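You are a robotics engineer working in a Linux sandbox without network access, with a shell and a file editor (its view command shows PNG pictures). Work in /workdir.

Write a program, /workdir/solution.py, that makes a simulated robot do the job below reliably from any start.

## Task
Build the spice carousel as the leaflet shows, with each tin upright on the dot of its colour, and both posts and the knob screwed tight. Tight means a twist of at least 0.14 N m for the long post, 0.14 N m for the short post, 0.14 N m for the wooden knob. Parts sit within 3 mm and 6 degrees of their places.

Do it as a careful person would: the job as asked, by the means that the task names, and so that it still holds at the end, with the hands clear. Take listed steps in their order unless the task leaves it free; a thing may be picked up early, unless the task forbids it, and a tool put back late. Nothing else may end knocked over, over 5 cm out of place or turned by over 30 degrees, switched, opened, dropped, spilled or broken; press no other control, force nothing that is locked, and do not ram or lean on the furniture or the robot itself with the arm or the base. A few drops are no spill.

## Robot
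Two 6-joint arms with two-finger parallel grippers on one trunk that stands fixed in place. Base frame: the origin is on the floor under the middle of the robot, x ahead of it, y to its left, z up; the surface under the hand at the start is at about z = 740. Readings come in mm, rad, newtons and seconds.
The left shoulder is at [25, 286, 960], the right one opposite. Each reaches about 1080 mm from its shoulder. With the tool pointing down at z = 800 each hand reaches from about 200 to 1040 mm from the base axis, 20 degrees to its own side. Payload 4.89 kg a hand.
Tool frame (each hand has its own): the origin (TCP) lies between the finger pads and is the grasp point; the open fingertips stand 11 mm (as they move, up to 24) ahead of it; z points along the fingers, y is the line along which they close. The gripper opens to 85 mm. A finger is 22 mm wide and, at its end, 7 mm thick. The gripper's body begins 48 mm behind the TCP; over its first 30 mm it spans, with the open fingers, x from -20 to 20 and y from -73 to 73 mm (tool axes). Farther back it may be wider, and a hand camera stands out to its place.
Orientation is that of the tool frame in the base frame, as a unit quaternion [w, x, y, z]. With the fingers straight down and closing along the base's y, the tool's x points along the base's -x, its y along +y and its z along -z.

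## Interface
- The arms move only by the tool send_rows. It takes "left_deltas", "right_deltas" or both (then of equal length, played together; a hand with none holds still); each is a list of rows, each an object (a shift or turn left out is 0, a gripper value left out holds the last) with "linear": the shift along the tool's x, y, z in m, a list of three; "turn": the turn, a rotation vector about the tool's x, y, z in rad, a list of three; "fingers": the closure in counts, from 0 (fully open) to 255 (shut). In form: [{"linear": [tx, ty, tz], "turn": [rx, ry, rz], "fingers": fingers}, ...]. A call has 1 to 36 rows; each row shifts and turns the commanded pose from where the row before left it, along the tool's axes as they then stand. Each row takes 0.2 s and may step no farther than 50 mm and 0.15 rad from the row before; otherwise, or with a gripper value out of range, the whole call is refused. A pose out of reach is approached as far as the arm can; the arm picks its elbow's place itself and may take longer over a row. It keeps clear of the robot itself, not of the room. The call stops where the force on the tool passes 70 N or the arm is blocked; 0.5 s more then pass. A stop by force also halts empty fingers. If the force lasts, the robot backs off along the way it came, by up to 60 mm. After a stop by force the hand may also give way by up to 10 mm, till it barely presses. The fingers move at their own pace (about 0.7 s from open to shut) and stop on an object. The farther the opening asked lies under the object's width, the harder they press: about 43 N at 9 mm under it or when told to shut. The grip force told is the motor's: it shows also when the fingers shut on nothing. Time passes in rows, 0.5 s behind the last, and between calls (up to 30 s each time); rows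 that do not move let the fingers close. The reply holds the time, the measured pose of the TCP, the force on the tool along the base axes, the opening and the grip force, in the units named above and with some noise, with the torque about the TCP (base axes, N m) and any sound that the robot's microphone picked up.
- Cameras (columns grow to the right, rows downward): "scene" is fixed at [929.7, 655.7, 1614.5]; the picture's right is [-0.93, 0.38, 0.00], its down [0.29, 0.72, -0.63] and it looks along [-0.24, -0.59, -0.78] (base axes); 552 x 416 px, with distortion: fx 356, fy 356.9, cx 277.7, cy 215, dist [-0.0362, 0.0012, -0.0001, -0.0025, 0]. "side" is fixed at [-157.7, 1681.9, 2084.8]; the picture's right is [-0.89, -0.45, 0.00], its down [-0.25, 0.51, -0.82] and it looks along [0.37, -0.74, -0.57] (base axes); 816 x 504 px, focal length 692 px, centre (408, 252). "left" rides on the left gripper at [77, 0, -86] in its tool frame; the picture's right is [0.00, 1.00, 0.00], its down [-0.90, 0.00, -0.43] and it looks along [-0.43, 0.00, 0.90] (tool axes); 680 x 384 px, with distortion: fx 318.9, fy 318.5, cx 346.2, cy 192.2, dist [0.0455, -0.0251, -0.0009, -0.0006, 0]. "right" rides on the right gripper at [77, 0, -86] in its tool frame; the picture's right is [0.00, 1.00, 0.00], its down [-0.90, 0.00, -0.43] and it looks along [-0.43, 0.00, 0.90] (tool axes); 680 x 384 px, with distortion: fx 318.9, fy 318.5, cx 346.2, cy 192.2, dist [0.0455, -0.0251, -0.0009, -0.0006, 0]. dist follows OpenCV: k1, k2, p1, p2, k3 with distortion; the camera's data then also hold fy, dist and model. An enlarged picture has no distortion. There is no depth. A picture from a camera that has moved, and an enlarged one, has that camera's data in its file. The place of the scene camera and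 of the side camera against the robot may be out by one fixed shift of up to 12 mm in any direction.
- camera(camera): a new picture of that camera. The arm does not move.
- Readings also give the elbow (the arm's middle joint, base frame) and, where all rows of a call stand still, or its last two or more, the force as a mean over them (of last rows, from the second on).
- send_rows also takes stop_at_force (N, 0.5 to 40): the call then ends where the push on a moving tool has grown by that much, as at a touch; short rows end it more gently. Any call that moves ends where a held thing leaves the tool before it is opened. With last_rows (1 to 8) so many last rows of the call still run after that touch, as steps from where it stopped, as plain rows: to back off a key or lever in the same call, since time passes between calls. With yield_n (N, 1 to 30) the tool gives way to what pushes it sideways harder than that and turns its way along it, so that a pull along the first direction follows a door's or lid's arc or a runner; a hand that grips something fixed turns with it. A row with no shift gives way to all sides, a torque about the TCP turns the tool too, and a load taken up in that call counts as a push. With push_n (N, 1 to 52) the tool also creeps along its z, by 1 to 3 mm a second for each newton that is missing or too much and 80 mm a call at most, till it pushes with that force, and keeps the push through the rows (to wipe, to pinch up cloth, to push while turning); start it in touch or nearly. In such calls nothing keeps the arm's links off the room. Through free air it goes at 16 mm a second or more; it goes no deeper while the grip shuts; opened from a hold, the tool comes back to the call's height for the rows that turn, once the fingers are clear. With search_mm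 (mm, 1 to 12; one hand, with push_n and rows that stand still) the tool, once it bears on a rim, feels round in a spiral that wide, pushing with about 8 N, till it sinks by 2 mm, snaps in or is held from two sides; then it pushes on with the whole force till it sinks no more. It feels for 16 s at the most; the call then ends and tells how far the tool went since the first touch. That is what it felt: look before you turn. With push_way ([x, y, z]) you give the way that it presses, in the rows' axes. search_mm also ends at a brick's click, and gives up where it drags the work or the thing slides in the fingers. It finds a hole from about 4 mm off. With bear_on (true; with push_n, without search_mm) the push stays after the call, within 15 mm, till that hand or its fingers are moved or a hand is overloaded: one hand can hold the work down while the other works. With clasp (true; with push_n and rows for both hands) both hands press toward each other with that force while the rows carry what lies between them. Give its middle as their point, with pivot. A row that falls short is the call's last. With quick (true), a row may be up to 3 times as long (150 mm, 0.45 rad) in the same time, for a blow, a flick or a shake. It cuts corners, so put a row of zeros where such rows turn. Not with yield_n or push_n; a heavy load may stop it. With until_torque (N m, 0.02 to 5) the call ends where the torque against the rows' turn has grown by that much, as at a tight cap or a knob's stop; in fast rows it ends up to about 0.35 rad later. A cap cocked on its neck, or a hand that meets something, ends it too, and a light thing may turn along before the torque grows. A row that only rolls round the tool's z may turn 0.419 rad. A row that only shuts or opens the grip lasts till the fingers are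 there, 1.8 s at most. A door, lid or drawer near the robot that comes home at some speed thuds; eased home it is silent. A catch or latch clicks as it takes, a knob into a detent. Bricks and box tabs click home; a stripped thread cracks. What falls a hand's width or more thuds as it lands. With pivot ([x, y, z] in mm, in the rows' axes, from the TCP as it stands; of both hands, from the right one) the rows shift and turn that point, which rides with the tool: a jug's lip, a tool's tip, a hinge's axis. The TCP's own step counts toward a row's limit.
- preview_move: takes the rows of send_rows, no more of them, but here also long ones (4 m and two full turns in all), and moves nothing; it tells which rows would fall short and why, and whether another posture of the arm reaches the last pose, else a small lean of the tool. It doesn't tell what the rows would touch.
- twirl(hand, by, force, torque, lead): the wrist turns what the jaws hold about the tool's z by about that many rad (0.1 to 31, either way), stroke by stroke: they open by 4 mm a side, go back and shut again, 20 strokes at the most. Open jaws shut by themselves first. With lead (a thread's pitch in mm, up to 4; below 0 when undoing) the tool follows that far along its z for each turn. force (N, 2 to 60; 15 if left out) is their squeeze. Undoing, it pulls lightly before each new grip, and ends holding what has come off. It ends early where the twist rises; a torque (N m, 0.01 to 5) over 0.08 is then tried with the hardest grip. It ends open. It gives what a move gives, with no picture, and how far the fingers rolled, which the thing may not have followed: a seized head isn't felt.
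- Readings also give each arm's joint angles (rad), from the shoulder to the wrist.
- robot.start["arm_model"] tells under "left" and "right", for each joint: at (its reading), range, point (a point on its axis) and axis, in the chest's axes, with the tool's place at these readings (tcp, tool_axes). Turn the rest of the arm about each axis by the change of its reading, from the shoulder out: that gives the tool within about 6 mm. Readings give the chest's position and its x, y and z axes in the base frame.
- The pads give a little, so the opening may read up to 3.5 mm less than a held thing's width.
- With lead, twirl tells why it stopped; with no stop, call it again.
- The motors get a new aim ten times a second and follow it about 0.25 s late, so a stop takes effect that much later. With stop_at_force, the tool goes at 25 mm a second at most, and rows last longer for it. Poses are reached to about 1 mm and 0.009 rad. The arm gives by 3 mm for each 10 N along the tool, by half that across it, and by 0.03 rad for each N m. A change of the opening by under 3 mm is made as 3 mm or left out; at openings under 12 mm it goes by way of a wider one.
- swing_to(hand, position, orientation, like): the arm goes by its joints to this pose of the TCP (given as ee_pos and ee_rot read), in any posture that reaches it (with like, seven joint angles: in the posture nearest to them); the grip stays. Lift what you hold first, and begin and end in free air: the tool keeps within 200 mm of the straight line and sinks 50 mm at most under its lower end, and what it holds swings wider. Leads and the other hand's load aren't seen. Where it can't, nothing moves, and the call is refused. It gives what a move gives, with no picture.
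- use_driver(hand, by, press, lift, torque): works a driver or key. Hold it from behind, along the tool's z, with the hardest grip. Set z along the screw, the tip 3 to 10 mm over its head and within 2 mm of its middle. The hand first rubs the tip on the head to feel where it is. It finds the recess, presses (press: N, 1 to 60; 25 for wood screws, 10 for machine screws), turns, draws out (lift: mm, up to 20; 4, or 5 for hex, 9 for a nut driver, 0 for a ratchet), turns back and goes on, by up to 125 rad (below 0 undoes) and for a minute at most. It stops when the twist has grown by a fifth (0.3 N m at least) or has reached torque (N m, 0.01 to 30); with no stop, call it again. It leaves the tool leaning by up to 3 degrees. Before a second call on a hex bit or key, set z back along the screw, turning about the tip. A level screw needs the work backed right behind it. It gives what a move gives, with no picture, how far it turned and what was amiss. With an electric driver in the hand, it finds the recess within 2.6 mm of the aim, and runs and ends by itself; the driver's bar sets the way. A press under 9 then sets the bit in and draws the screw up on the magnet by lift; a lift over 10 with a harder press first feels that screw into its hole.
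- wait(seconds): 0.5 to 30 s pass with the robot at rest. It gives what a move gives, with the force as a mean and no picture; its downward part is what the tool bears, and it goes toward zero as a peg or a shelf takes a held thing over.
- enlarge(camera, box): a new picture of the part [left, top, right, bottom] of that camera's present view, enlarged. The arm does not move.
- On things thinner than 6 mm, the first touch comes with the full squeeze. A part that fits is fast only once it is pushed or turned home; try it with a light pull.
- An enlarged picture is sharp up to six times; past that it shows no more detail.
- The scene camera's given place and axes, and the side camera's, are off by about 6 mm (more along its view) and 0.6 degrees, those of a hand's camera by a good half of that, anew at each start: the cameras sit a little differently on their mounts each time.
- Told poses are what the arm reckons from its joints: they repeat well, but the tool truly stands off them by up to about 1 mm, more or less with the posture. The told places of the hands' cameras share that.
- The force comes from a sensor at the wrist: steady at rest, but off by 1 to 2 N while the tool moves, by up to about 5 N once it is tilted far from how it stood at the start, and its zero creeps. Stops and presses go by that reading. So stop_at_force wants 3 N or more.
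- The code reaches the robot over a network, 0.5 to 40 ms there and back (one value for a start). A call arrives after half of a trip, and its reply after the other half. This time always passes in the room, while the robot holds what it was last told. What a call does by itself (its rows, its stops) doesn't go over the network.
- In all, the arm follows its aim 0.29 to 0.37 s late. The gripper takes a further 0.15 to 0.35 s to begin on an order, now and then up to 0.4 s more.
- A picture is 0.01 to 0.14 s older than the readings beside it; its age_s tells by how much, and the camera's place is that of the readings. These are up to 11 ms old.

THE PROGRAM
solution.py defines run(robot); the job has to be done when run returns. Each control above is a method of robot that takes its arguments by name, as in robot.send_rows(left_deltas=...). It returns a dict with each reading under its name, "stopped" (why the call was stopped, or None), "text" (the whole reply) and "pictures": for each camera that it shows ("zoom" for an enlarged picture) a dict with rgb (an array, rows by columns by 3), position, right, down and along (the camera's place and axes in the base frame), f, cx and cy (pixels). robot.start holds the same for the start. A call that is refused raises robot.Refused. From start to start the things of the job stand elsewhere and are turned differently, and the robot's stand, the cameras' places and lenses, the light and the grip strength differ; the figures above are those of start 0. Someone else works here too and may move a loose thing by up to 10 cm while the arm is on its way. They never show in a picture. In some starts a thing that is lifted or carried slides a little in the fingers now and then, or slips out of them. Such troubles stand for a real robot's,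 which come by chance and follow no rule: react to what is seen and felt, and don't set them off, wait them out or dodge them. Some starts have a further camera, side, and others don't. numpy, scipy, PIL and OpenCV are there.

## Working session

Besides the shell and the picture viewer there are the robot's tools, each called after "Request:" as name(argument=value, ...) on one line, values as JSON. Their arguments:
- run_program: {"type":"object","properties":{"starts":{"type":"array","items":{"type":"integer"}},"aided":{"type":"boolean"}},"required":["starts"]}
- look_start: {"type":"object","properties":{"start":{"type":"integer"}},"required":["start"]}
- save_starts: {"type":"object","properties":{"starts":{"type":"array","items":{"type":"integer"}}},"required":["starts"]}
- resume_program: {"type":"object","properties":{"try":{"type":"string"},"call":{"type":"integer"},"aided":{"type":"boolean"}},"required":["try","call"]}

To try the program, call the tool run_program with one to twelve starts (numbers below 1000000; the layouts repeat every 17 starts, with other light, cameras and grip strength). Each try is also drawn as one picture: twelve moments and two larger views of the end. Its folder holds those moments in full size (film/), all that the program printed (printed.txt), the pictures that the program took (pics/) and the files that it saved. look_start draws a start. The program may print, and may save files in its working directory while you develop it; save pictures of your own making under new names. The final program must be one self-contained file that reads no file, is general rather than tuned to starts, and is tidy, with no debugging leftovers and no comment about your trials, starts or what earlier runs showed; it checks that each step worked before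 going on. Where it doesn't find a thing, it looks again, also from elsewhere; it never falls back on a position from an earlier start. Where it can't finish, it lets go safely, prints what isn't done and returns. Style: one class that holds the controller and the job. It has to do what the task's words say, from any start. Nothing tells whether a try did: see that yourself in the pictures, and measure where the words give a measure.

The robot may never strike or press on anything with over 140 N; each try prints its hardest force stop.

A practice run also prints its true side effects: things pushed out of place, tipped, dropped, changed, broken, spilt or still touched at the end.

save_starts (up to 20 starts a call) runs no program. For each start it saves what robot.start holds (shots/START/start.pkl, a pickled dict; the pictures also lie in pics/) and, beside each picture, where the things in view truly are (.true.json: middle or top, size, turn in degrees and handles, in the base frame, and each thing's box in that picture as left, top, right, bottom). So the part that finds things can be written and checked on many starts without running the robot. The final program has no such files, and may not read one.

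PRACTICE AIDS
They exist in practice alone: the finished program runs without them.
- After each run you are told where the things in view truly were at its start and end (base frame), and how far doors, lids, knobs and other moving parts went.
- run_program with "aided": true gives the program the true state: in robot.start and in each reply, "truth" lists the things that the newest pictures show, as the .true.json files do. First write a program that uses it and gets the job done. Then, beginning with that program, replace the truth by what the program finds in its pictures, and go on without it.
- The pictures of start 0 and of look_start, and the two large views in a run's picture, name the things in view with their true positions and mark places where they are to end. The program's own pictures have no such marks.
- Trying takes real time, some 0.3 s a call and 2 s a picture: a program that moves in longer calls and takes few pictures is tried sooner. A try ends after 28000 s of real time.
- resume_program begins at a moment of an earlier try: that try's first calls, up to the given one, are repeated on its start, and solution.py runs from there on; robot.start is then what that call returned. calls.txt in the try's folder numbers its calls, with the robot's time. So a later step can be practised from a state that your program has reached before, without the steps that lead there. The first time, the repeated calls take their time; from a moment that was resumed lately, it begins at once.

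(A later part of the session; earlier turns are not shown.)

```bash
cd /workdir && cat src/a_geom.py src/d_arm.py src/m_move.py
```

```text
"""Builds the spice carousel: finds the parts with the hand cameras, sets them upright, fits and screws them."""
from contextlib import suppress
from functools import lru_cache
from itertools import product

import cv2
import numpy as np
from scipy.optimize import linear_sum_assignment
from scipy.spatial.transform import Rotation


class Record:
    """A bundle of named values."""

    def __init__(self, **values):
        self.__dict__.update(values)


# Lengths are in mm and angles in rad. A part's frame lies in the middle of its underside, z pointing to its top.
X, Y, Z = np.eye(3)
DOWN = np.diag([-1.0, 1.0, -1.0])

# drums: (from z, to z, radius) of the cylinders that make up a part; rims: (radius, z) of its visible circles.
SHAPES = {
    'tin': Record(drums=[(0, 7, 21.9), (7, 56, 21.5), (56, 70, 21.9)], rims=[(21.9, 69.5), (21.9, 2.2)]),
    'ring': Record(drums=[(0, 12, 22)], rims=[(21.9, 11.7), (21.9, 0.4), (6.4, 10.5), (6.4, 1.5)]),
    'foot': Record(drums=[(0, 12, 80), (12, 18, 66), (18, 57, 6), (57, 69, 3.9)], rims=[(80, 12), (3.2, 69)]),
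    'long post': Record(drums=[(0, 80, 12), (80, 119, 6), (119, 131, 3.9)],
                        rims=[(11.7, 0.3), (4.6, 0), (12, 15), (11.9, 79.8), (3.2, 131)]),
    'short post': Record(drums=[(0, 60, 12), (60, 72, 3.9)], rims=[(11.7, 0.3), (4.6, 0), (12, 15), (11.9, 59.6), (3.2, 71.5)]),
    'knob': Record(drums=[(0, 15, 12), (15, 33, 18.6)], rims=[(11.6, 0.2), (4.6, 0), (18.3, 15.3), (18.2, 32.7)]),
    'large carrier': Record(drums=[(0, 4, 103.2), (4, 26, 15)], rims=[(103.2, 3.4), (15, 25.3), (6.35, 26)],
                            pitch=75.2, colours=('white', 'red', 'yellow', 'green', 'blue', 'orange', 'purple')),
    'small carrier': Record(drums=[(0, 4, 83.2), (4, 26, 15)], rims=[(83.2, 3.4), (15, 25.3), (6.35, 26)],
                            pitch=55.2, colours=('beige', 'pink', 'teal', 'brown', 'grey')),
    'carrier board': Record(drums=[], rims=[], size=(328, 339)),
    'tin board': Record(drums=[], rims=[], size=(300, 297)),
    'fingers': Record(drums=[], rims=[], size=(22, 85)),
    'table edge': Record(drums=[], rims=[], size=(0, 600)),
    'leaflet': Record(drums=[], rims=[], size=(306, 422)),
}
# The tins' colours against the table's.
TINTS = {'white': (1.0, 1.04, 1.12), 'red': (0.84, 0.31, 0.33), 'yellow': (1.03, 0.9, 0.29), 'green': (0.31, 0.6, 0.37),
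         'blue': (0.3, 0.47, 0.88), 'orange': (0.99, 0.56, 0.25), 'purple': (0.48, 0.34, 0.73), 'beige': (0.9, 0.84, 0.74),
         'pink': (1.01, 0.67, 0.85), 'teal': (0.25, 0.62, 0.7), 'brown': (0.55, 0.43, 0.36), 'grey': (0.63, 0.66, 0.75)}
# What there is, in the order in which it is looked for.
STOCK = {'large carrier': 1, 'small carrier': 1, 'foot': 1, 'tin': 12, 'ring': 2, 'long post': 1, 'knob': 1, 'short post': 1}
# The leaflet's steps: the part, the part whose axis it shares or whose dot it stands on, and its seat's height above that.
STEPS = [('ring', 'foot', 18), ('large carrier', 'foot', 30), ('long post', 'large carrier', 29.4),
         *((colour, 'large carrier', 4) for colour in ('white', 'purple', 'orange', 'blue', 'green', 'yellow', 'red')),
         ('ring', 'large carrier', 109.7), ('small carrier', 'large carrier', 121.7), ('short post', 'small carrier', 27.8),
         *((colour, 'small carrier', 4) for colour in ('beige', 'grey', 'brown', 'teal', 'pink')),
         ('knob', 'small carrier', 87.5)]
# How a part is held: its width, the heights on its axis that the fingers may aim at, how far their tips may go past
# that, how far they may lean against the axis as it is fitted, and how far above its seat it first meets something.
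HOLDS = {
    'tin': Record(width=43.8, heights=(55, 45, 35), bites=(13, 8), lean=30, entry=17),
    'ring': Record(width=44, heights=(6,), bites=(3.5, 1), lean=15, entry=51),
    'large carrier': Record(width=30, heights=(18,), bites=(9, 5), lean=15, entry=39),
    'small carrier': Record(width=30, heights=(18,), bites=(2, 0, -2), lean=15, entry=39),
    'long post': Record(width=24, heights=(72, 55), bites=(8, 3), lean=0, entry=12),
    'short post': Record(width=24, heights=(45, 35), bites=(10, 6, 3, 0), lean=0, entry=12),
    'knob': Record(width=37.2, heights=(24,), bites=(8, 4, 0), lean=0, entry=12),
}
# The screwed parts and the turns that take them home.
SCREWED = {'long post': 3, 'short post': 3, 'knob': 6}
ROLLING = ('tin', 'long post', 'short post', 'knob')
THREAD = Record(pitch=1.25, aim=0.2, least=0.165)
SQUEEZE = 11
CELL = 2.0
ROLL_LIMIT = 2.9
BOARD_HEIGHT = 9.0
PEGS = [(118.5, 101, BOARD_HEIGHT), (118.5, 1, BOARD_HEIGHT), (118.5, -99, BOARD_HEIGHT)]
WALL_GAP = 36.0
HANDS = ('right', 'left')
LEAFLET_SLOPE = np.array([0.5, 0.0, 0.866])
# Views of a board's surroundings: the target (ahead of its middle and inward), azimuth, zenith angle and distance.
TOUR = [(-200, -130, 0, 12, 390), (30, -140, 0, 15, 390), (-40, -60, -75, 28, 340), (130, 0, 0, 28, 370), (0, 40, 75, 28, 340),
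        (40, 130, 0, 15, 390), (110, 280, 10, 30, 400), (-110, 280, 40, 22, 380), (-200, 100, 0, 12, 390)]
POCKET = Record(floor=4.0, top=20.5, inner=23.5, outer=26.6, dot=18.9)


def unit(v):
    return v / np.maximum(np.linalg.norm(v, axis=-1, keepdims=True), 1e-9)


def turn(rotvec):
    return Rotation.from_rotvec(rotvec).as_matrix()


def rotvec(matrix):
    return Rotation.from_matrix(matrix).as_rotvec()


def swing(a, b):
    """The shortest rotation that takes direction a to direction b."""
    normal = np.cross(a, b)
    if np.linalg.norm(normal) < 1e-9:
        normal = np.cross(a, X if abs(a[0]) < 0.9 else Y)
    return turn(unit(normal) * angle(a, b))


def angle(a, b):
    return np.arctan2(np.linalg.norm(np.cross(a, b), axis=-1), np.sum(a * b, axis=-1))


def wrap(a):
    return (a + np.pi) % (2 * np.pi) - np.pi


def frame(rot, pos):
    """4 x 4 poses from rotations and positions; both may be stacks."""
    rot, pos = np.asarray(rot, float), np.asarray(pos, float)
    pose = np.zeros(np.broadcast_shapes(rot.shape[:-2], pos.shape[:-1]) + (4, 4))
    pose[..., :3, :3], pose[..., :3, 3], pose[..., 3, 3] = rot, pos, 1
    return pose


def shifted(pose, by):
    return frame(pose[..., :3, :3], pose[..., :3, 3] + by)


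def apply(pose, points):
    return np.asarray(points, float) @ np.swapaxes(pose[..., :3, :3], -1, -2) + (
        pose[..., None, :3, 3] if np.ndim(points) > 1 else pose[..., :3, 3])


def length(kind):
    return max((drum[1] for drum in SHAPES[kind].drums), default=0.0)


def girth(kind):
    return max(drum[2] for drum in SHAPES[kind].drums)


def is_round(kind):
    return kind in ROLLING + ('ring', 'foot')


def middle(part):
    return part.pose[:3, 3] + part.pose[:3, 2] * length(part.kind) / 2


def pockets(kind):
    """The middles of a carrier's dots in its own frame."""
    shape = SHAPES[kind]
    count = len(getattr(shape, 'colours', ()))
    return np.array([[shape.pitch * np.cos(a), shape.pitch * np.sin(a), POCKET.floor]
                     for a in np.arange(count) * 2 * np.pi / max(count, 1)]).reshape(-1, 3)


def drums(parts):
    """The cylinders of these parts as rows of base, axis, length and radius."""
    rows = []
    for part in parts:
        base, axis = part.pose[:3, 3], part.pose[:3, 2]
        rows += [[*(base + low * axis), *axis, high - low, radius] for low, high, radius in SHAPES[part.kind].drums]
        rows += [[*at, *axis, POCKET.top - POCKET.floor, POCKET.outer] for at in apply(part.pose, pockets(part.kind))]
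    return np.array(rows, float).reshape(-1, 8)


def drums_hide(rows, points, eye, slack=0.6):
    """Which points lie behind one of the cylinders, seen from the eye."""
    start, ray = points[:, None] - rows[:, :3], (eye - points)[:, None]
    along, rise = np.sum(start * rows[:, 3:6], -1), np.sum(ray * rows[:, 3:6], -1) + 1e-9
    a = np.sum(ray * ray, -1) - rise ** 2 + 1e-9
    b = np.sum(start * ray, -1) - along * rise
    root = np.sqrt(np.maximum(b * b - a * (np.sum(start * start, -1) - along ** 2 - (rows[:, 7] - slack) ** 2), 0))
    ends = (slack - along) / rise, (rows[:, 6] - slack - along) / rise
    enter = np.maximum(np.maximum((-b - root) / a, np.minimum(*ends)), 0)
    leave = np.minimum(np.minimum((-b + root) / a, np.maximum(*ends)), 1)
    return np.any(leave > enter, axis=1)


def box_hides(pose, low, high, points, eye):
    """Which points lie behind a box that spans low to high in the given frame."""
    start, end = apply(np.linalg.inv(pose), points), apply(np.linalg.inv(pose), eye)
    ends = (low - start) / (end - start + 1e-9), (high - start) / (end - start + 1e-9)
    return np.minimum(np.maximum(*ends).min(1), 1) > np.maximum(np.minimum(*ends).max(1), 0)


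def fingertip(width):
    """How far the fingertips stand ahead of the TCP at this opening."""
    return np.sqrt(57.5 ** 2 - (width / 2 - 5.7) ** 2) - 33


def finger_boxes(width):
    """Boxes (low, high) in the tool frame round the fingers and their links."""
    tip, half = fingertip(width), width / 2
    boxes = []
    for side in (-1, 1):
        for reach, thick, near, far in ((12.5, 14, -1.5, 38), (16, 36, 36, 110)):
            ys = sorted((side * (half - 0.5), side * (half + thick)))
            boxes.append((np.array([-reach, ys[0], tip - far]), np.array([reach, ys[1], tip - near])))
    return boxes


def circle(centre, radius, count):
    a = (np.arange(count) + 0.5) * 2 * np.pi / count
    out = np.stack([np.cos(a), np.sin(a), 0 * a], 1)
    return centre + radius * out, out[:, [1, 0, 2]] * [-1, 1, 0]


def line(start, end, step):
    start, end = np.asarray(start, float), np.asarray(end, float)
    count = max(int(np.linalg.norm(end - start) / step), 1)
    return start + (np.arange(count)[:, None] + 0.5) / count * (end - start), np.tile(unit(end - start), (count, 1))


def straight_edges(kind, step):
    """The straight edges of a board or of the leaflet and its panels, as points and tangents."""
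    if not hasattr(SHAPES[kind], 'size'):
        return []
    deep, wide = SHAPES[kind].size
    if kind == 'table edge':
        return [line(-wide / 2 * Y, wide / 2 * Y, step)]
    if kind == 'fingers':
        near, far, tip = deep / 2, -deep / 2, fingertip(wide)
        chains = [[(near, y * 1.14, tip), (near, y, tip), (far, y, tip), (far, y, tip - 30)] for y in (-wide / 2, wide / 2)]
        return [line(chain[i], chain[i + 1], 1.5) for chain in chains for i in range(3)]
    if kind == 'leaflet':
        rungs = [line(s * LEAFLET_SLOPE - 202 * Y, s * LEAFLET_SLOPE + 202 * Y, step) for s in (4, 11.5, 99, 187.5, 275, deep)]
        return rungs + [line(y * Y, y * Y + 275 * LEAFLET_SLOPE, step) for y in (-wide / 2, -202, -101, 0, 101, 202, wide / 2)]
    corners = [(x * deep / 2, y * wide / 2, BOARD_HEIGHT) for x, y in ((-1, -1), (1, -1), (1, 1), (-1, 1))]
    return [line(corners[i - 1], corners[i], step) for i in range(4)]


def outline(part, eye):
    """Points and tangents of a part's edges as seen from the eye, with the points at which to test their view."""
    shape, near = SHAPES[part.kind], apply(np.linalg.inv(part.pose), eye)
    pieces = [circle(z * Z, radius, int(np.clip(2 * radius, 10, 60))) for radius, z in shape.rims]
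    pieces += straight_edges(part.kind, 12)
    away, toward = np.hypot(*near[:2]), unit(near * [1, 1, 0])
    for low, high, radius in shape.drums:
        if away > 1.5 * radius and (high - low) * away / np.linalg.norm(near) > 3:
            for side in (-1, 1):
                out = radius / away * toward + side * np.sqrt(1 - (radius / away) ** 2) * np.array([-toward[1], toward[0], 0])
                pieces.append(line(radius * out + low * Z, radius * out + high * Z, 3))
    pieces = [(points, tangents, points) for points, tangents in pieces]
    if part.kind == 'ring':
        pieces[2:4] = [(points, tangents, points + lift * Z) for (points, tangents, _), lift in zip(pieces[2:4], (1.5, -1.5))]
    for centre in pockets(part.kind):
        points, tangents = circle(centre, POCKET.dot, 32)
        mouth = points + (near - points) * (POCKET.top - POCKET.floor) / (near[2] - POCKET.floor)
        seen = np.linalg.norm((mouth - centre)[:, :2], axis=1) < POCKET.inner - 1.5
        pieces.append((points[seen], tangents[seen], mouth[seen]))
    points, tangents, probes = (np.concatenate(column) for column in zip(*pieces))
    return apply(part.pose, points), tangents @ part.pose[:3, :3].T, apply(part.pose, probes)


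def lowest(part):
    """The height of a part's lowest point."""
    axis = part.pose[:3, 2]
    return min(part.pose[2, 3] + z * axis[2] - radius * np.hypot(*axis[:2])
               for low, high, radius in SHAPES[part.kind].drums for z in (low, high))


def drum_distance(rows, points):
    """The distance of each point from each cylinder, below zero inside it."""
    along = points @ rows[:, 3:6].T - np.sum(rows[:, :3] * rows[:, 3:6], 1)
    square = np.sum(points * points, -1)[..., None] - 2 * points @ rows[:, :3].T + np.sum(rows[:, :3] ** 2, 1)
    radial = np.sqrt(np.maximum(square - along ** 2, 0)) - rows[:, 7]
    axial = np.maximum(-along, along - rows[:, 6])
    return np.hypot(np.maximum(radial, 0), np.maximum(axial, 0)) + np.minimum(np.maximum(radial, axial), 0)


def spheres(part):
    """Spheres (rows of middle and radius) in a part's own frame that trace its surface."""
    rows = []
    for low, high, radius in SHAPES[part.kind].drums:
        ball = min(radius, (high - low) / 2, 6)
        for z in np.linspace(low + ball, high - ball, int((high - low) / 12) + 1):
            ring = circle(z * Z, radius - ball, int(np.clip((radius - ball) / 1.5, 1, 36)))[0]
            rows.append(np.column_stack([ring, np.full(len(ring), ball)]))
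    rows += [[[*(at + 8 * Z), 8]] for centre in pockets(part.kind) for at in circle(centre, POCKET.outer - 8, 6)[0]]
    return np.concatenate(rows)


def overlap(a, b):
    """How deep two parts reach into one another."""
    if np.linalg.norm(middle(a) - middle(b)) > sum(girth(p.kind) + length(p.kind) / 2 for p in (a, b)):
        return -np.inf
    depths = []
    for one, other in ((a, b), (b, a)):
        balls = spheres(one)
        depths.append(np.max(balls[:, 3:] - drum_distance(drums([other]), apply(one.pose, balls[:, :3]))))
    return max(depths)


def arm_geometry(model, chest):
    """Link lengths and offsets of an arm from its joint axes."""
    point, across, along = np.array(model['point']), np.array(model['axis'][1]), np.array(model['tool_axes'])[2]
    hand = (np.array(model['tcp']) - point[5]) @ along
    wrist = np.array(model['tcp']) - hand * along
    upper, fore, knuckle = (np.linalg.norm(np.cross(link, across))
                            for link in (point[3] - point[1], point[4] - point[3], wrist - point[4]))
    return Record(base=point[0] + chest, hand=hand, side=(wrist - point[0]) @ across, upper=upper, fore=fore, knuckle=knuckle)


def wrist_axes(arm, position, along):
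    """The wrist's middle, the common axis of the arm's bending joints and the axis of the last but one joint."""
    wrist = position - arm.hand * along
    offset = wrist - arm.base
    radius = np.maximum(np.hypot(offset[..., 0], offset[..., 1]), abs(arm.side) + 1)
    heading = np.arctan2(offset[..., 1], offset[..., 0]) - np.arcsin(arm.side / radius)
    across = np.stack([-np.sin(heading), np.cos(heading), 0 * heading], -1)
    return wrist, across, unit(np.cross(along, across))


def posture(arm, tools):
    """For tool poses: whether the arm reaches them with room to spare, the wrist's roll, and spheres round its links."""
    along = tools[..., :3, 2]
    wrist, across, outward = wrist_axes(arm, tools[..., :3, 3], along)
    knuckle = wrist - arm.knuckle * outward
    tip = knuckle - arm.side * across
    span = np.linalg.norm(tip - arm.base, axis=-1, keepdims=True)
    run = (arm.upper ** 2 - arm.fore ** 2 + span ** 2) / (2 * span)
    ahead = (tip - arm.base) / span
    elbow = arm.base + run * ahead + np.sqrt(np.maximum(arm.upper ** 2 - run ** 2, 0)) * np.cross(ahead, across)
    roll = np.arctan2(np.sum(np.cross(tools[..., :3, 0], outward) * along, -1), -np.sum(outward * tools[..., :3, 0], -1))
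    spare = np.minimum(arm.upper + arm.fore - 9 - span[..., 0], np.sum((tip - arm.base) * np.cross(across, Z), -1) - 130)
    reached = (spare > 0) & (np.abs(roll) < ROLL_LIMIT) & (np.abs(np.sum(along * across, -1)) < 0.92)
    joints = [wrist, knuckle, tip] + [tip + share * (elbow - tip) for share in (0.18, 0.36, 0.54, 0.75, 1.0)]
    return Record(reached=reached, spare=spare, roll=roll, links=np.stack(joints, -2))


def tool_pose(arm, position, along, roll):
    """Tool poses from their positions, their pointing directions and the wrist's roll."""
    outward = wrist_axes(arm, position, along)[2]
    roll = np.asarray(roll)[..., None]
    x = -outward * np.cos(roll) - np.cross(along, outward) * np.sin(roll)
    return frame(np.stack([x, np.cross(along, x), along + 0 * x], -1), position)


def leg(arm, start, end, step):
    """Poses from start to end in a straight line that begins and ends gently and keeps the wrist within its range."""
    rolls = posture(arm, np.array([start, end])).roll
    bend = rotvec(swing(start[:3, 2], end[:3, 2]))
    size = max(np.linalg.norm(end[:3, 3] - start[:3, 3]) / step, (abs(rolls[1] - rolls[0]) + np.linalg.norm(bend)) / 0.11)
    for _ in range(6):
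        count = int(size) + 1
        pace = np.minimum(np.minimum(np.arange(count + 2) + 1, np.arange(count + 2)[::-1] + 1), 3) if size > 1.5 else np.ones(count)
        share = np.append(0, np.cumsum(pace) / pace.sum())
        poses = tool_pose(arm, start[:3, 3] + share[:, None] * (end[:3, 3] - start[:3, 3]),
                          turn(share[:, None] * bend) @ start[:3, 2], rolls[0] + share * (rolls[1] - rolls[0]))
        sharpest = np.linalg.norm(rotvec(np.swapaxes(poses[:-1, :3, :3], 1, 2) @ poses[1:, :3, :3]), axis=1).max()
        if sharpest < 0.135:
            break
        size = (size + 1) * min(sharpest / 0.12, 1.5)
    return poses[1:]


def hand_spheres(width, tip):
    """Spheres (rows of middle and radius) in the tool frame that trace the fingers, the gripper and its camera."""
    rows = []
    for side in (-1, 1):
        for back, thick in ((0, 7), (4, 9.5), (9, 11.5), (16, 12.5), (26, 13), (37, 14)):
            rows += [(x, side * (width / 2 + y), tip - back, 0)
                     for x in np.linspace(-11, 11, 5 if back < 10 else 3) for y in (0, thick)]
        outer = 60 + width * 0.15
        for y, z in ((width / 2 + 9, tip - 48), (width / 2 + 23, tip - 56), ((width / 2 + 13 + outer) / 2, tip - 74),
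                     (outer - 9, -78), (width / 4 + 12, -52), (36, -85)):
            rows += [(x, side * y, z, 10) for x in (-8, 8)]
    rows += [(x, y, -58, 10) for x in (-9, 9) for y in (-12, 0, 12)] + [(0, 0, -85, 24)]
    rows += [(20 * np.cos(a), 20 * np.sin(a), -120, 20) for a in np.arange(8) * np.pi / 4]
    rows += [(0, 0, z, 42) for z in (-150, -190)]
    rows += [(-46, y, z, 14) for y in (-9, 9) for z in (-102, -124)] + [(85, y, -105, 22) for y in (-8, 8)] + [(55, 0, -125, 12)]
    return np.array(rows, float)


def box_distance(points, low, high):
    out = np.maximum(low - points, points - high)
    return np.linalg.norm(np.maximum(out, 0), axis=-1) + np.minimum(out.max(-1), 0)


def ground_distance(fixtures, level, points):
    """The distance of points from the table and the boards."""
    distance = points[..., 2] - level
    for board in fixtures:
        if 'board' in board.kind:
            half = np.array([*SHAPES[board.kind].size, 2 * BOARD_HEIGHT]) / 2
            distance = np.minimum(distance, box_distance(apply(np.linalg.inv(board.pose), points), -half, half))
    return distance


def thing_distance(fixtures, rows, points):
    """The distance of points from cylinders, from the pegs, from the leaflet and from the wall behind it."""
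    distance = np.full(points.shape[:-1], 80.0)
    for fixture in fixtures:
        if fixture.kind == 'tin board':
            rows = np.vstack([rows] + [[*at, *Z, 13, 3.5] for at in apply(fixture.pose, PEGS)])
        if fixture.kind == 'leaflet':
            local, (slope, wide) = apply(np.linalg.inv(fixture.pose), points), SHAPES['leaflet'].size
            top = slope * LEAFLET_SLOPE
            outside = [local @ np.cross(LEAFLET_SLOPE, Y), np.abs(local[..., 1]) - wide / 2, local[..., 2] - top[2]]
            distance = np.minimum(distance, np.minimum(np.max(outside, 0), top[0] + WALL_GAP - local[..., 0]) - 2)
    flat = points.reshape(-1, 3)
    reach = rows[:, 6:7] + rows[:, 7:] + 80
    rows = rows[np.all((rows[:, :3] > flat.min(0) - reach) & (rows[:, :3] < flat.max(0) + reach), axis=1)]
    if len(rows):
        distance = np.minimum(distance, drum_distance(rows, points).min(-1))
    return distance


@lru_cache(None)
def grips(kind):
    """The ways of holding a part, as tool poses in its frame, the best first: across its axis, or by its two ends."""
    hold, options = HOLDS[kind], []
    leans = (0, 15, 30, 45, 60, 72, 90, 120, 135) if kind in ROLLING else (0, 15)
    for lean, (i, height), (j, bite) in product(leans, enumerate(hold.heights), enumerate(hold.bites)):
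        for sign in (1, -1) if lean else (1,):
            rot = turn(np.radians(sign * lean) * Y) @ DOWN
            if lean > 30 or i == 0:
                options.append(Record(pose=frame(rot, height * Z + (bite - fingertip(hold.width)) * rot[:, 2]), width=hold.width,
                                      lean=lean, cost=min(lean, 45) / 30 + 0.4 * abs(i - (lean > 30)) + 0.5 * j, name=(sign * lean, height, bite)))
    if kind in ROLLING and length(kind) < 75:
        for side, bite in product((1, -1), (7, 4)):
            rot = np.column_stack([side * Y, side * Z, X])
            options.append(Record(pose=frame(rot, length(kind) / 2 * Z + (bite - fingertip(length(kind))) * X), width=length(kind),
                                  lean=90, cost=5 - bite / 4, name=('ends', bite)))
    return sorted(options, key=lambda grip: grip.cost)


def lying(kind, yaw):
    """The pose of a part that lies with its middle over the origin and its top toward an azimuth."""
    rot = turn(yaw * Z) @ turn((np.pi / 2 - (0.4 if kind == 'knob' else 0)) * Y)
    return frame(rot, -length(kind) / 2 * rot[:, 2])


class Trouble(Exception):
    """A step did not work out. Its arguments: why, and any parts that have to be looked for anew."""


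class Carousel:
    """The controller and the job."""

    def __init__(self, robot):
        self.robot, self.now = robot, dict(robot.start)
        chest = np.array(self.now['chest position'])
        self.arms = {hand: arm_geometry(self.now['arm_model'][hand], chest) for hand in HANDS}
        self.mounts = {hand: np.zeros(6) for hand in HANDS}
        self.offsets = {hand: np.eye(4) for hand in HANDS}
        self.lenses = {hand: make_view(self.now['pictures'][hand], self.tool(hand), 85, self.mounts[hand]) for hand in HANDS}
        self.level = 740.0
        self.fixtures, self.parts, self.built = [], [], []
        self.unread = set()
        self.tours = self.setbacks = 0
        self.load = None
        self.busy = None

    def note(self, what, **data):
        pass

    # Moving

    def call(self, control, **arguments):
        try:
            self.now.update(getattr(self.robot, control)(**arguments))
        except self.robot.Refused as refusal:
            raise Trouble(f'the robot refused a call: {refusal}') from refusal
        return self.now

    def tool(self, hand):
        """The pose of the point between the fingers."""
        w, *xyz = self.now[hand + '_ee_rot']
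        return frame(Rotation.from_quat([*xyz, w]).as_matrix(), self.now[hand + '_ee_pos']) @ self.offsets[hand]

    def width(self, hand):
        return self.now[hand + '_width']

    def send(self, hand, poses, still=0, **options):
        """Plays tool poses as rows and tells why that was stopped, if it was."""
        poses = np.concatenate([poses, np.repeat(poses[-1:], still, axis=0)])
        for chunk in np.array_split(poses, (len(poses) - 1) // 36 + 1):
            told = np.concatenate([[self.tool(hand)], chunk]) @ np.linalg.inv(self.offsets[hand])
            steps = np.linalg.inv(told[:-1]) @ told[1:]
            rows = [{'linear': (step[:3, 3] / 1000).tolist(), 'turn': rotvec(step[:3, :3]).tolist()} for step in steps]
            if self.call('send_rows', **{hand + '_deltas': rows}, **options)['stopped']:
                return self.now['stopped']

    def set_fingers(self, hand, width):
        counts = int(np.clip(round(255 * (1 - width / 85)), 0, 255))
        self.call('send_rows', **{hand + '_deltas': [{'fingers': counts}, {}, {}]})

    def settle(self, hand, goal):
        """Takes out what is left between the tool and its goal."""
        for _ in range(3):
            miss = np.linalg.inv(self.tool(hand)) @ goal
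            if np.linalg.norm(miss[:3, 3]) < 0.25 and np.linalg.norm(rotvec(miss[:3, :3])) < 0.003:
                return
            self.send(hand, leg(self.arms[hand], self.tool(hand), goal, 10), still=2)

    def clearance(self, hand, tools, balls, rows):
        """For each tool pose: the room between spheres on the tool (or the arm) and anything else; -inf out of reach."""
        pose = posture(self.arms[hand], tools)
        room = np.full(len(tools), -np.inf)
        for chunk in np.array_split(np.flatnonzero(pose.reached), len(tools) // 16 + 1):
            if len(chunk):
                points, links = apply(tools[chunk], balls[:, :3]), pose.links[chunk]
                near = np.minimum(thing_distance(self.fixtures, rows, points),
                                  ground_distance(self.fixtures, self.level, points) * 3) - balls[:, 3]
                far = np.minimum(thing_distance(self.fixtures, rows, links), links[..., 2] - self.level - BOARD_HEIGHT)
                room[chunk] = np.minimum(near.min(1), np.where(far < 80, far - 66, 80).min(1))
        return room

    def body(self, hand):
        """Spheres round the hand and what it holds."""
        balls = hand_spheres(self.width(hand), fingertip(self.width(hand)))
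        if self.load:
            held = spheres(self.load.part)
            balls = np.vstack([balls, np.column_stack([apply(self.load.pose, held[:, :3]), held[:, 3]])])
        return balls

    def obstacles(self, *skipped):
        return drums(part for part in self.parts if not any(part is other for other in (*skipped, self.load and self.load.part)))

    def raised(self, hand, pose, height):
        """The pose lifted to a height at least, and drawn in as far as the arm needs for that."""
        arm = self.arms[hand]
        inward = unit((arm.base - pose[:3, 3]) * [1, 1, 0])
        poses = shifted(pose, max(height - pose[2, 3], 0) * Z + np.arange(0, 300, 5)[:, None] * inward)
        return poses[np.argmax(posture(arm, poses).spare > 0)]

    def route(self, hand, goal):
        """The lowest clear way to a pose: up, across and down."""
        arm, start, balls, rows = self.arms[hand], self.tool(hand), self.body(hand), self.obstacles()
        step = 28 if self.load else 40
        at_ends = np.minimum(self.clearance(hand, np.array([start, goal]), balls, rows) - 1, 8)
        far = np.linalg.norm((goal - start)[:2, 3]) > 70
        for height in np.arange(min(start[2, 3], goal[2, 3]), self.level + 520, 25):
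            up, over = self.raised(hand, start, height), self.raised(hand, goal, height)
            legs = [leg(arm, a, b, size) for a, b, size in ((start, up, 20), (up, over, step), (over, goal, 20))]
            if far and apply(legs[1], balls[:, :3])[..., 2].min() < self.level + 95:
                continue
            needs = (at_ends[0], 20 if far else min(at_ends), at_ends[1])
            if all(self.clearance(hand, legs[i], balls, rows).min() > needs[i] for i in (1, 0, 2)):
                return np.concatenate([poses for poses in legs if len(poses) > 1 or poses is legs[1] or poses is legs[2]])
        raise Trouble(f'the {hand} hand has no clear way')

    def travel(self, hand, goal):
        """Brings a hand to a pose, after the other one has made room."""
        if self.busy not in (None, hand):
            self.park(self.busy)
        self.busy = hand
        stopped = self.send(hand, self.route(hand, goal), still=2)
        if stopped:
            raise Trouble(f'the {hand} hand was stopped on its way: {stopped}')

    def open_at(self, hand, pose):
        """Brings a hand to a pose in free air and opens it, so that its camera sees past the fingers."""
        self.travel(hand, pose)
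        if self.width(hand) < 80 and not self.load:
            self.set_fingers(hand, 85)

    def roomy(self, hand, poses, room):
        """Which tool poses leave so much room round the hand, as it is and open."""
        return self.clearance(hand, poses, np.vstack([self.body(hand), hand_spheres(85, fingertip(85))]), self.obstacles()) > room

    def park(self, hand):
        """Draws a hand back to its own side, from where its camera watches the carousel."""
        base = self.arms[hand].base
        pose = frame(DOWN, [base[0] + 340, base[1] * 1.3, self.level + 420])
        if self.built:
            ray = middle(self.built[0]) - pose[:3, 3] - 70 * Z
            pose = self.eye_pose(hand, middle(self.built[0]), np.arctan2(ray[1], ray[0]), angle(ray, -Z), np.linalg.norm(ray))
        self.open_at(hand, pose)
        self.busy = None
```

```bash
cd /workdir && cat src/n_see.py src/o_plan.py
```

```text
    # Looking

    def picture(self, hand, target=None, radius=None):
        """A view from the hand's camera: the whole picture, or enlarged to a ball round a target."""
        lens, tool = self.lenses[hand], self.tool(hand)
        box = [0, 0, *lens.size]
        if target is not None:
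            pixel, depth = project(lens, apply(lens.tool @ np.linalg.inv(tool), target))
            half = np.minimum(max(lens.f * radius / depth, lens.size[1] / 10) * lens.size / lens.size[1], lens.size / 2)
            pixel = np.clip(pixel, half, lens.size - half)
            box = [*np.ceil(pixel - half), *np.floor(pixel + half)]
        picture = self.call('enlarge', camera=hand, box=[int(side) for side in box])['pictures']['zoom']
        view = make_view(picture, tool, self.width(hand), self.mounts[hand])
        view.white = lens.white = view.white if target is None else lens.white
        return view

    def eye_pose(self, hand, target, azimuth, zenith, distance):
        """The tool pose from which the camera looks at a target, toward an azimuth and so far off the vertical."""
        lens = np.linalg.inv(self.lenses[hand].tool) @ self.lenses[hand].told
        rot = turn(azimuth * Z) @ turn((angle(lens[:3, 2], Z) - zenith) * Y) @ DOWN
        return frame(rot, target - rot @ (lens[:3, 3] + distance * lens[:3, 2]))

    def look(self, hand, target, azimuth, zenith, distance):
        """A list with the view of a target, as near to the one asked (angles in degrees) as the arm can take it."""
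        offset = target - self.arms[hand].base
        azimuth, ahead = np.radians(azimuth), np.arctan2(offset[1], offset[0])
        poses = np.array([self.eye_pose(hand, target, azimuth + share * (ahead - azimuth), np.radians(zenith + 28 * share),
                                        distance * (1 + share / 5)) for share in np.linspace(0, 1, 11)])
        clear = self.roomy(hand, poses, 35)
        if not clear.any():
            return []
        self.open_at(hand, poses[np.argmax(clear)])
        return [self.picture(hand)]

    def find_fixtures(self):
        """Finds the boards from high above, then the leaflet behind them."""
        views = []
        for reach in (660, 800):
            for hand in HANDS:
                views += self.look(hand, np.array([reach, self.arms[hand].base[1] * 0.7, self.level]), 0, reach / 8 - 68, 550)
            boards = find_boards(views, (200, 1250, -850, 850), self.level)
            if len(boards) == 2:
                break
        else:
            raise Trouble('the two boards are not in sight')
        for board in boards:
            search(board, views, variations(board, lattice(X, Y, (24, 24), 4), np.outer(np.radians([-2, 0, 2]), Z)), 3)
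        fit(boards, views, (6, 4, 3), (9, 9, 0.1, 1e-4, 1e-4, 0.03))
        between = np.mean([apply(board.pose, SHAPES[board.kind].size[0] / 2 * X) for board in boards], 0)
        leaflet = Record(kind='leaflet', pose=frame(boards[0].pose[:3, :3], between))
        views = sum((self.look(hand, between + 120 * Z + side * 100 * Y, -side * 25, 48, 500)
                     for hand, side in (('left', 1), ('right', -1))), [])
        search(leaflet, views, variations(leaflet, lattice(X, Y, (100, 130), 5), np.outer(np.radians([-4, -2, 0, 2, 4]), Z)), 4)
        fit([leaflet], views, (8, 5, 3), (9, 9, 0.1, 1e-4, 1e-4, 0.03))
        self.fixtures = boards + [leaflet]

    def tour(self):
        """Views of the table all round both boards; each tour takes them from other sides."""
        views, aside = [], (0, 35, -35)[self.tours % 3]
        self.tours += 1
        for hand, board in zip(HANDS, sorted(self.fixtures[:2], key=lambda board: board.pose[1, 3])):
            inward = -np.sign(self.arms[hand].base[1])
            for x, y, azimuth, zenith, distance in TOUR:
                views += self.look(hand, apply(board.pose, (x, inward * y, 0)), inward * azimuth + aside, zenith, distance)
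        return views

    def find_table(self, views):
        """Calibrates the cameras on the boards, sets the leaflet right and finds the four edges of the table."""
        boards, leaflet = self.fixtures[:2], self.fixtures[2]
        self.calibrate(views, boards, (9, 6, 4, 3, 2, 2), (9, 9, 0.1, 1e-4, 1e-4, 0.03))
        search(leaflet, views, variations(leaflet, lattice(X, Y, (14, 14), 2), np.outer(np.radians(np.arange(-4, 5)), Z)), 1.5)
        fit([leaflet], views, (2, 1.5), (4, 4, 0.1, 1e-4, 1e-4, 0.02))
        between, edges = np.mean([board.pose[:3, 3] for board in boards], 0), []
        for quarter, near in enumerate((240, 480, 220, 480)):
            edge = Record(kind='table edge', pose=frame(boards[0].pose[:3, :3] @ turn(quarter * np.pi / 2 * Z), between))
            shifts = np.outer(np.arange(near, near + 320, 2), edge.pose[:3, 0])
            search(edge, views, variations(edge, shifts, np.outer(np.radians(np.arange(-3, 4)), Z)), 2, self.fixtures)
            edges.append(edge)
        self.fixtures += edges

    def spots(self, step, margin):
        """A grid of points on the table and the boards, so far from the table's edges and the leaflet."""
        spots = np.mean([board.pose[:3, 3] for board in self.fixtures[:2]], 0) + lattice(X, Y, (550, 800), step)
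        spots[:, 2] = ground_height(self.fixtures, spots)
        inside = np.min([(edge.pose[:3, 3] - spots) @ edge.pose[:3, 0] for edge in self.fixtures[3:]], 0)
        return spots[(inside > margin) & (thing_distance(self.fixtures[2:], drums([]), spots) > min(margin, 75))]

    def calibrate(self, views, things, spans, leeway):
        """Corrects each hand camera's mount so that its views agree about these things."""
        for hand in HANDS:
            own = [view for view in views if view.mount is self.mounts[hand]]
            fit(things, own, spans, leeway, others=things, mount=self.mounts[hand])

    def find_fingers(self, views):
        """Measures where each hand's fingers are against its told tool point."""
        for hand in HANDS:
            shifts = []
            for view in views:
                if view.mount is self.mounts[hand]:
                    fingers, unmasked = Record(kind='fingers', pose=view.tool), Record(**{**vars(view), 'tool': np.eye(4)})
                    fit([fingers], [unmasked], (4, 3, 2, 1.5, 1, 0.7), (4, 4, 4, 1e-4, 1e-4, 1e-4))
                    shifts.append(apply(np.linalg.inv(view.tool), fingers.pose[:3, 3]))
            self.offsets[hand] = shifted(self.offsets[hand], np.clip(np.median(shifts, 0), -2.5, 2.5))

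    def detect(self, kind, count, views, known):
        """The best few parts of a kind that the views show beside the known ones."""
        found = guesses(kind, views, self.spots(6, 3), known, self.fixtures, count + 4)
        found = [part for part in found if part.score > 0.7 * found[min(count, len(found)) - 1].score]
        for part in found:
            home_in(part, views, known, self.fixtures, (2.5, 2, 1.5, 1.2))
            part.score += likeness(kind, views, part.pose[None], 1.5, known + self.fixtures)[0]
        kept = []
        for part in sorted(found, key=lambda part: -part.score):
            if all(overlap(part, other) < 4 for other in known + kept):
                kept.append(part)
        return [part for part in kept[:count] if part.score > (0.55 if kind == 'tin' else 0.35)]

    def survey(self):
        """Looks over the whole table: finds the carousel as far as it is built, and each part that is not where it was."""
        if not self.fixtures:
            self.find_fixtures()
        views, first = self.tour(), len(self.fixtures) == 3
        if first:
            self.find_table(views)
        mates = sorted((part for part in self.built if not is_round(part.kind)), key=lambda part: -girth(part.kind)) or self.built[:1]
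        for mate in mates:
            self.find_mate(mate, views, 130 if mate is mates[0] else 0)
            self.measure_mate(mate, views, (3, 2, 1.2))
        for part in self.built:
            part.seen_by = None
        known = self.built + [part for part in self.parts if part not in self.built and self.has_stayed(part, views)]
        for kind, count in STOCK.items():
            missing = count - sum(part.kind == kind for part in known)
            found = self.detect(kind, missing, views, known) if missing else []
            if first and kind == 'tin':
                self.calibrate(views, known + found, (2, 1.5, 1.2, 1), (2, 2, 1, 0.02, 0.02, 0.05))
                self.find_fingers(views)
            for part, name in zip(found, tin_names(found, views, known) if kind == 'tin' else [kind] * count):
                part.name, part.seen_by = name, None
                if not is_round(kind):
                    match_dots(part, [], views)
            self.note('found', kind=kind, found=found)
            known += found
        self.parts = known
        for part in known:
            if abs(part.pose[2, 2]) > 0.998 and part not in self.built:
                part.pose = levelled(part)
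            if part.kind == 'foot' and not self.built:
                part.mate, part.sure = None, True
                self.built.append(part)
        if not self.built:
            raise Trouble('the foot is not in sight')
        self.park(HANDS[0])

    def has_stayed(self, part, views):
        """Whether the views show a loose part where it was."""
        others, part.seen_by = [other for other in self.parts if other is not part], None
        fit([part], views, (2.5, 2, 1.5, 1.2), (2, 2, 1, 0.03, 0.03, 0.03), others=others)
        if part.kind == 'tin' and colour_gap(tin_shade(part, views, others), part.name) > 0.4:
            return False
        self.note('stayed', name=part.name, score=round(agreement([part], views, others, 1.2), 2))
        return agreement([part], views, others, 1.2) > 0.35

    def viewpoints(self, hand, part):
        """Two tool poses from which the camera sees much of a part, and from well apart."""
        distance = 150 + girth(part.kind) + length(part.kind) / 3
        poses = np.array([self.eye_pose(hand, middle(part), azimuth, zenith, distance + extra) for azimuth, zenith, extra
                          in product(np.arange(12) * np.pi / 6, np.radians((26, 42, 55)), (0, 70))])
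        poses = poses[self.roomy(hand, poses, 22)]
        if len(poses) < 2:
            raise Trouble(f'the {hand} hand cannot look at the {part.kind}')
        lens = np.linalg.inv(self.lenses[hand].tool) @ self.lenses[hand].told
        eyes, worth = apply(poses, lens[:3, 3]), []
        for pose, eye in zip(poses, eyes):
            probes = outline(part, eye)[2]
            probes = probes[~drums_hide(drums([part]), probes, eye)]
            worth.append(1 - drums_hide(self.obstacles(part), probes, eye).mean() - np.linalg.norm(eye - middle(part)) / 700
                         - 0.3 * angle(pose[:3, 2], -Z))
        rolls = posture(self.arms[hand], np.concatenate([poses, [self.tool(hand)]])).roll
        rays = eyes - middle(part)
        pairs = (np.add.outer(worth, worth) + 1.5 * np.minimum(angle(rays[:, None], rays), 0.75)
                 - 0.04 * (np.abs(np.subtract.outer(rolls[:-1], rolls[:-1])) + np.abs(rolls[:-1] - rolls[-1])[:, None]))
        return poses[list(np.unravel_index(pairs.argmax(), pairs.shape))]

    def close_views(self, hand, part, whole=False):
        """Enlarged views of a part from two sides, each after a whole view if that is asked."""
        views = []
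        for pose in self.viewpoints(hand, part):
            self.open_at(hand, pose)
            views += [self.picture(hand)] if whole else []
            views.append(self.picture(hand, middle(part), extent(part.kind)))
        return views

    def inspect(self, hand, part):
        """Measures a loose part from close by, and makes sure that its neighbours are where they were."""
        views = self.close_views(hand, part, whole=True)
        whole, near = views[::2], views[1::2]
        others = [other for other in self.parts if other is not part]
        spans = (2, 1.5, 1, 0.7, 0.5)
        spots = self.spots(5, 3)
        spots = spots[np.linalg.norm((spots - middle(part))[:, :2], axis=1) < 25]
        tries = [Record(kind=part.kind, pose=part.pose)]
        fit(tries, near, (3, *spans), (3, 3, 2, 0.05, 0.05, 0.05), others=others)
        tries[0].score = agreement(tries, near, others, spans[-1])
        if part.kind in ROLLING and (part.pose[2, 2] < 0.8 or tries[0].score < 0.4):
            for guess in guesses(part.kind, near, spots, others, self.fixtures, 2):
                home_in(guess, near, others, self.fixtures, spans)
                tries.append(guess)
        best = max(tries, key=lambda attempt: attempt.score)
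        self.note('inspect', part=part, best=best, near=near, whole=whole, others=others)
        if best.score < 0.33 or part.kind == 'tin' and colour_gap(tin_shade(best, near, others), part.name) > 0.5:
            raise Trouble(f'the {title(part.name)} is not where it was seen', part)
        part.pose, part.seen_by = best.pose, hand
        if part.kind == 'tin' and (part.pose[2, 2] < 0.8 or part.name in self.unread):
            self.find_lid(hand, part, near, others)
        if abs(part.pose[2, 2]) > 0.999:
            part.pose = levelled(part)
        for other in others:
            if other.kind not in SCREWED and other not in self.built and np.linalg.norm(middle(other) - middle(part)) < 160:
                if sum(len(edges_of(other, view, self.parts).points) for view in whole) > 80:
                    if agreement([other], whole, self.parts, 2.5) < 0.25:
                        raise Trouble(f'the {title(other.name)} has been moved', other)

    def find_lid(self, hand, tin, views, others):
        """Tells a tin's top by its label. If that is hidden while the tin lies, it is sought all round once it stands."""
        side, ray = label_side(tin, views, others), middle(tin) - self.arms[hand].base
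        for aside in np.radians((90, -90, 0, 180, 45, -45)) if abs(tin.pose[2, 2]) > 0.8 else ():
            poses = np.array([self.eye_pose(hand, middle(tin), np.arctan2(ray[1], ray[0]) + aside, 1.0, far) for far in (210, 280)])
            poses = poses[self.roomy(hand, poses, 22)]
            if len(poses) and not side:
                self.open_at(hand, poses[0])
                views, copy = [self.picture(hand, middle(tin), extent('tin'))], Record(kind='tin', pose=tin.pose)
                fit([copy], views, (2, 1.5, 1, 0.7), (1.5, 1.5, 1.5, 0.005, 0.005, 0.005), others=others)
                side = label_side(copy, views, others)
                self.note('label', part=copy, views=views, side=side)
        self.note('lid', name=tin.name, side=side)
        self.unread = self.unread - {tin.name} if side else self.unread | {tin.name}
        if side < 0:
            tin.pose = reversed_part(tin).pose

    def group(self, mate):
        """A carrier or the foot, and the tins that have been measured on it."""
        return [mate] + [part for part in self.built if part.mate is mate and part.sure and part.kind == 'tin']

    def find_mate(self, mate, views, reach):
        """Finds roughly how far the foot or a carrier has been shifted, within a reach, and how far it has turned."""
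        count, loose = len(pockets(mate.kind)), [part for part in self.parts if part not in self.built] * (reach < 20)
        tins = [part for part in self.built if part.mate is mate and part.kind == 'tin']
        turns = np.arange(-np.pi / count, np.pi / count, 0.06 if reach > 20 else 0.03) if count else [0]
        moves = variations(mate, lattice(X, Y, (reach, reach), 5 if reach > 20 else 3), np.outer(turns, Z)) @ np.linalg.inv(mate.pose)
        scores = sum(likeness(part.kind, views, moves @ part.pose, 2.5, loose) * (3 if part is mate else 1) for part in [mate, *tins])
        before = mate.pose
        carry([mate, *tins], moves[np.argmax(scores)])
        carry([part for part in self.built if part not in [mate, *tins]], frame(np.eye(3), (mate.pose - before)[:3, 3]))
        if count:
            match_dots(mate, tins, views)

    def measure_mate(self, mate, views, spans, leeway=3):
        """Measures the foot or a carrier, moves all that is built along with it, and tells how well the views agree."""
        group, before = self.group(mate), mate.pose
        tilt = leeway / 250 if any(part.mate is mate and part.kind == 'tin' for part in self.built) else 1e-4
        fit(group, views, spans, (leeway, leeway, leeway / 2, tilt, tilt, leeway / 60), others=self.parts, joined=True)
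        carry([part for part in self.built if part not in group], frame(np.eye(3), (mate.pose - before)[:3, 3]))
        return agreement(group, views, self.parts, spans[-1])

    # Planning

    def best_spin(self, hand, pose, grip, lift, gaps, rows):
        """The best tool pose and opening for a grip turned about the axis of a part that rests at this pose."""
        if abs(pose[2, 2]) < 0.999:
            side = unit(np.cross(Z, pose[:3, 2]))
            pose = frame(np.column_stack([np.cross(side, pose[:3, 2]), side, pose[:3, 2]]), pose[:3, 3])
        tools = pose @ frame(turn(np.outer(np.arange(40) * np.pi / 20, Z)), 0 * Z) @ grip.pose
        tools = tools[(tools[:, 2, 2] < -0.2) & (np.abs(tools[:, 2, 1]) < 0.35)]
        paths = shifted(tools[:, None], np.outer(np.linspace(0, lift, int(lift / 14) + 2), Z))
        arm = posture(self.arms[hand], paths)
        reached = np.all(arm.reached & (np.abs(arm.roll) < ROLL_LIMIT - 0.2), axis=1)
        tools, paths, best = tools[reached], paths[reached], Record(cost=np.inf)
        if not len(tools):
            return best
        strain = (0.15 * np.abs(arm.roll[reached, 0]) + np.clip(1 - arm.spare[reached].min(1) / 25, 0, 1)
                  + 1.5 * angle(tools[:, :3, 2], -Z) ** 2 + 5 * np.abs(tools[:, 2, 1]))
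        for opening in np.unique(np.minimum(grip.width + np.array(gaps), 85)):
            balls = hand_spheres(opening, fingertip(grip.width))
            room = self.clearance(hand, paths.reshape(-1, 4, 4), balls, rows).reshape(len(tools), -1).min(1)
            costs = np.where(room > 1.5, strain + 12 / np.clip(room, 1, 25) + 12 / (opening - grip.width), np.inf)
            if costs.min() < best.cost:
                best = Record(cost=costs.min(), tool=tools[costs.argmin()], opening=opening, room=room[costs.argmin()])
        return best

    def taking(self, hand, part, grip, pose):
        """How a hand takes a part that rests at this pose."""
        rows = drums([Record(kind=part.kind, pose=pose)])
        rows = np.vstack([self.obstacles(part), rows[(rows[:, 7] > 25) | (rows[:, 7] < 7)]])
        return self.best_spin(hand, pose, grip, 35, (18, 11, 6), rows)

    def leaving(self, hand, part, grip, goal, lift):
        """How a hand sets a part down at a goal and lets go."""
        return self.best_spin(hand, goal, grip, lift, (7,) if part.kind == 'small carrier' else (14, 8), self.obstacles(part))

    def rests(self, part):
        """Upright poses of a part on free level spots, well apart, each with a cost for its distance and its narrowness."""
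        radius, spots = girth(part.kind), self.spots(20, girth(part.kind) + 60)
        around = ground_height(self.fixtures, spots[:, None] + circle(0, radius + 12, 12)[0])
        room = thing_distance(self.fixtures, self.obstacles(part), spots + 12 * Z) - radius
        free = np.all(np.abs(around - spots[:, 2:]) < 1, axis=1) & (room > 25)
        free &= np.linalg.norm((spots - middle(self.built[0]))[:, :2], axis=1) > radius + 150
        costs = np.linalg.norm((spots - middle(part))[:, :2], axis=1) / 400 + np.clip(60 - room, 0, None) / 15
        chosen = []
        for index in sorted(np.flatnonzero(free), key=costs.__getitem__):
            if all(np.linalg.norm(spots[index] - pose[:3, 3]) > 70 for _, pose in chosen):
                chosen.append((costs[index], frame(np.eye(3), spots[index])))
        return chosen[:40]

    def stopovers(self, part, seat, lift):
        """The best few free spots from which a part can go on to its seat, each with the cost of that."""
        ways = [(grip.cost + self.leaving(hand, part, grip, seat, lift).cost, hand, grip)
                for hand, grip in product(HANDS, grips(part.kind)) if grip.lean <= HOLDS[part.kind].lean]
        ways = [min((way for way in ways if way[1] == hand), key=lambda way: way[0]) for hand in HANDS]
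        ways = [way for way in ways if np.isfinite(way[0])]
        if not ways:
            raise Trouble(f'no hand can bring the {title(part.name)} to its place')
        stops = [(cost + min(onward + self.taking(hand, part, grip, pose).cost for onward, hand, grip in ways), pose)
                 for cost, pose in self.rests(part)]
        return sorted((stop for stop in stops if np.isfinite(stop[0])), key=lambda stop: stop[0])[:10]

    def plan(self, part, seat, moves):
        """The next move of a part after so many: to its seat, else upright to a free spot, else laid down there."""
        hold, best = HOLDS[part.kind], Record(cost=np.inf)
        stops = self.stopovers(part, seat, hold.entry + 14)
        fit_to_seat = part.pose[2, 2] > 0.8 or part.name not in self.unread
        for grip, hand in product(grips(part.kind), HANDS):
            if grip.cost + 3 > best.cost:
                break
            take = self.taking(hand, part, grip, part.pose)
            goals = [(0, seat, hold.entry + 14)] if grip.lean <= hold.lean and fit_to_seat else []
            goals += [(2.5 + 2 * moves + cost, pose, 30) for cost, pose in stops]
            for (cost, pose), aside in product(stops[:4] if grip.lean > 30 else (), (0, -0.8, 0.8)):
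                toward = self.arms[hand].base - pose[:3, 3]
                pose = shifted(lying(part.kind, np.arctan2(toward[1], toward[0]) + aside), pose[:3, 3])
                goals.append((11.5 + 4 * moves + cost + abs(aside), rested(part.kind, pose[None], self.fixtures)[0], 30))
            for extra, goal, height in goals:
                cost = grip.cost + take.cost + extra + 0.7 * (hand != (part.seen_by or self.busy))
                if cost + 1.3 < best.cost:
                    cost += self.leaving(hand, part, grip, goal, height).cost
                    if cost < best.cost:
                        best = Record(cost=cost, hand=hand, take=take, goal=goal, direct=goal is seat, grip=grip)
        if np.isinf(best.cost):
            raise Trouble(f'no hand can take the {title(part.name)} where it is')
        return best
```

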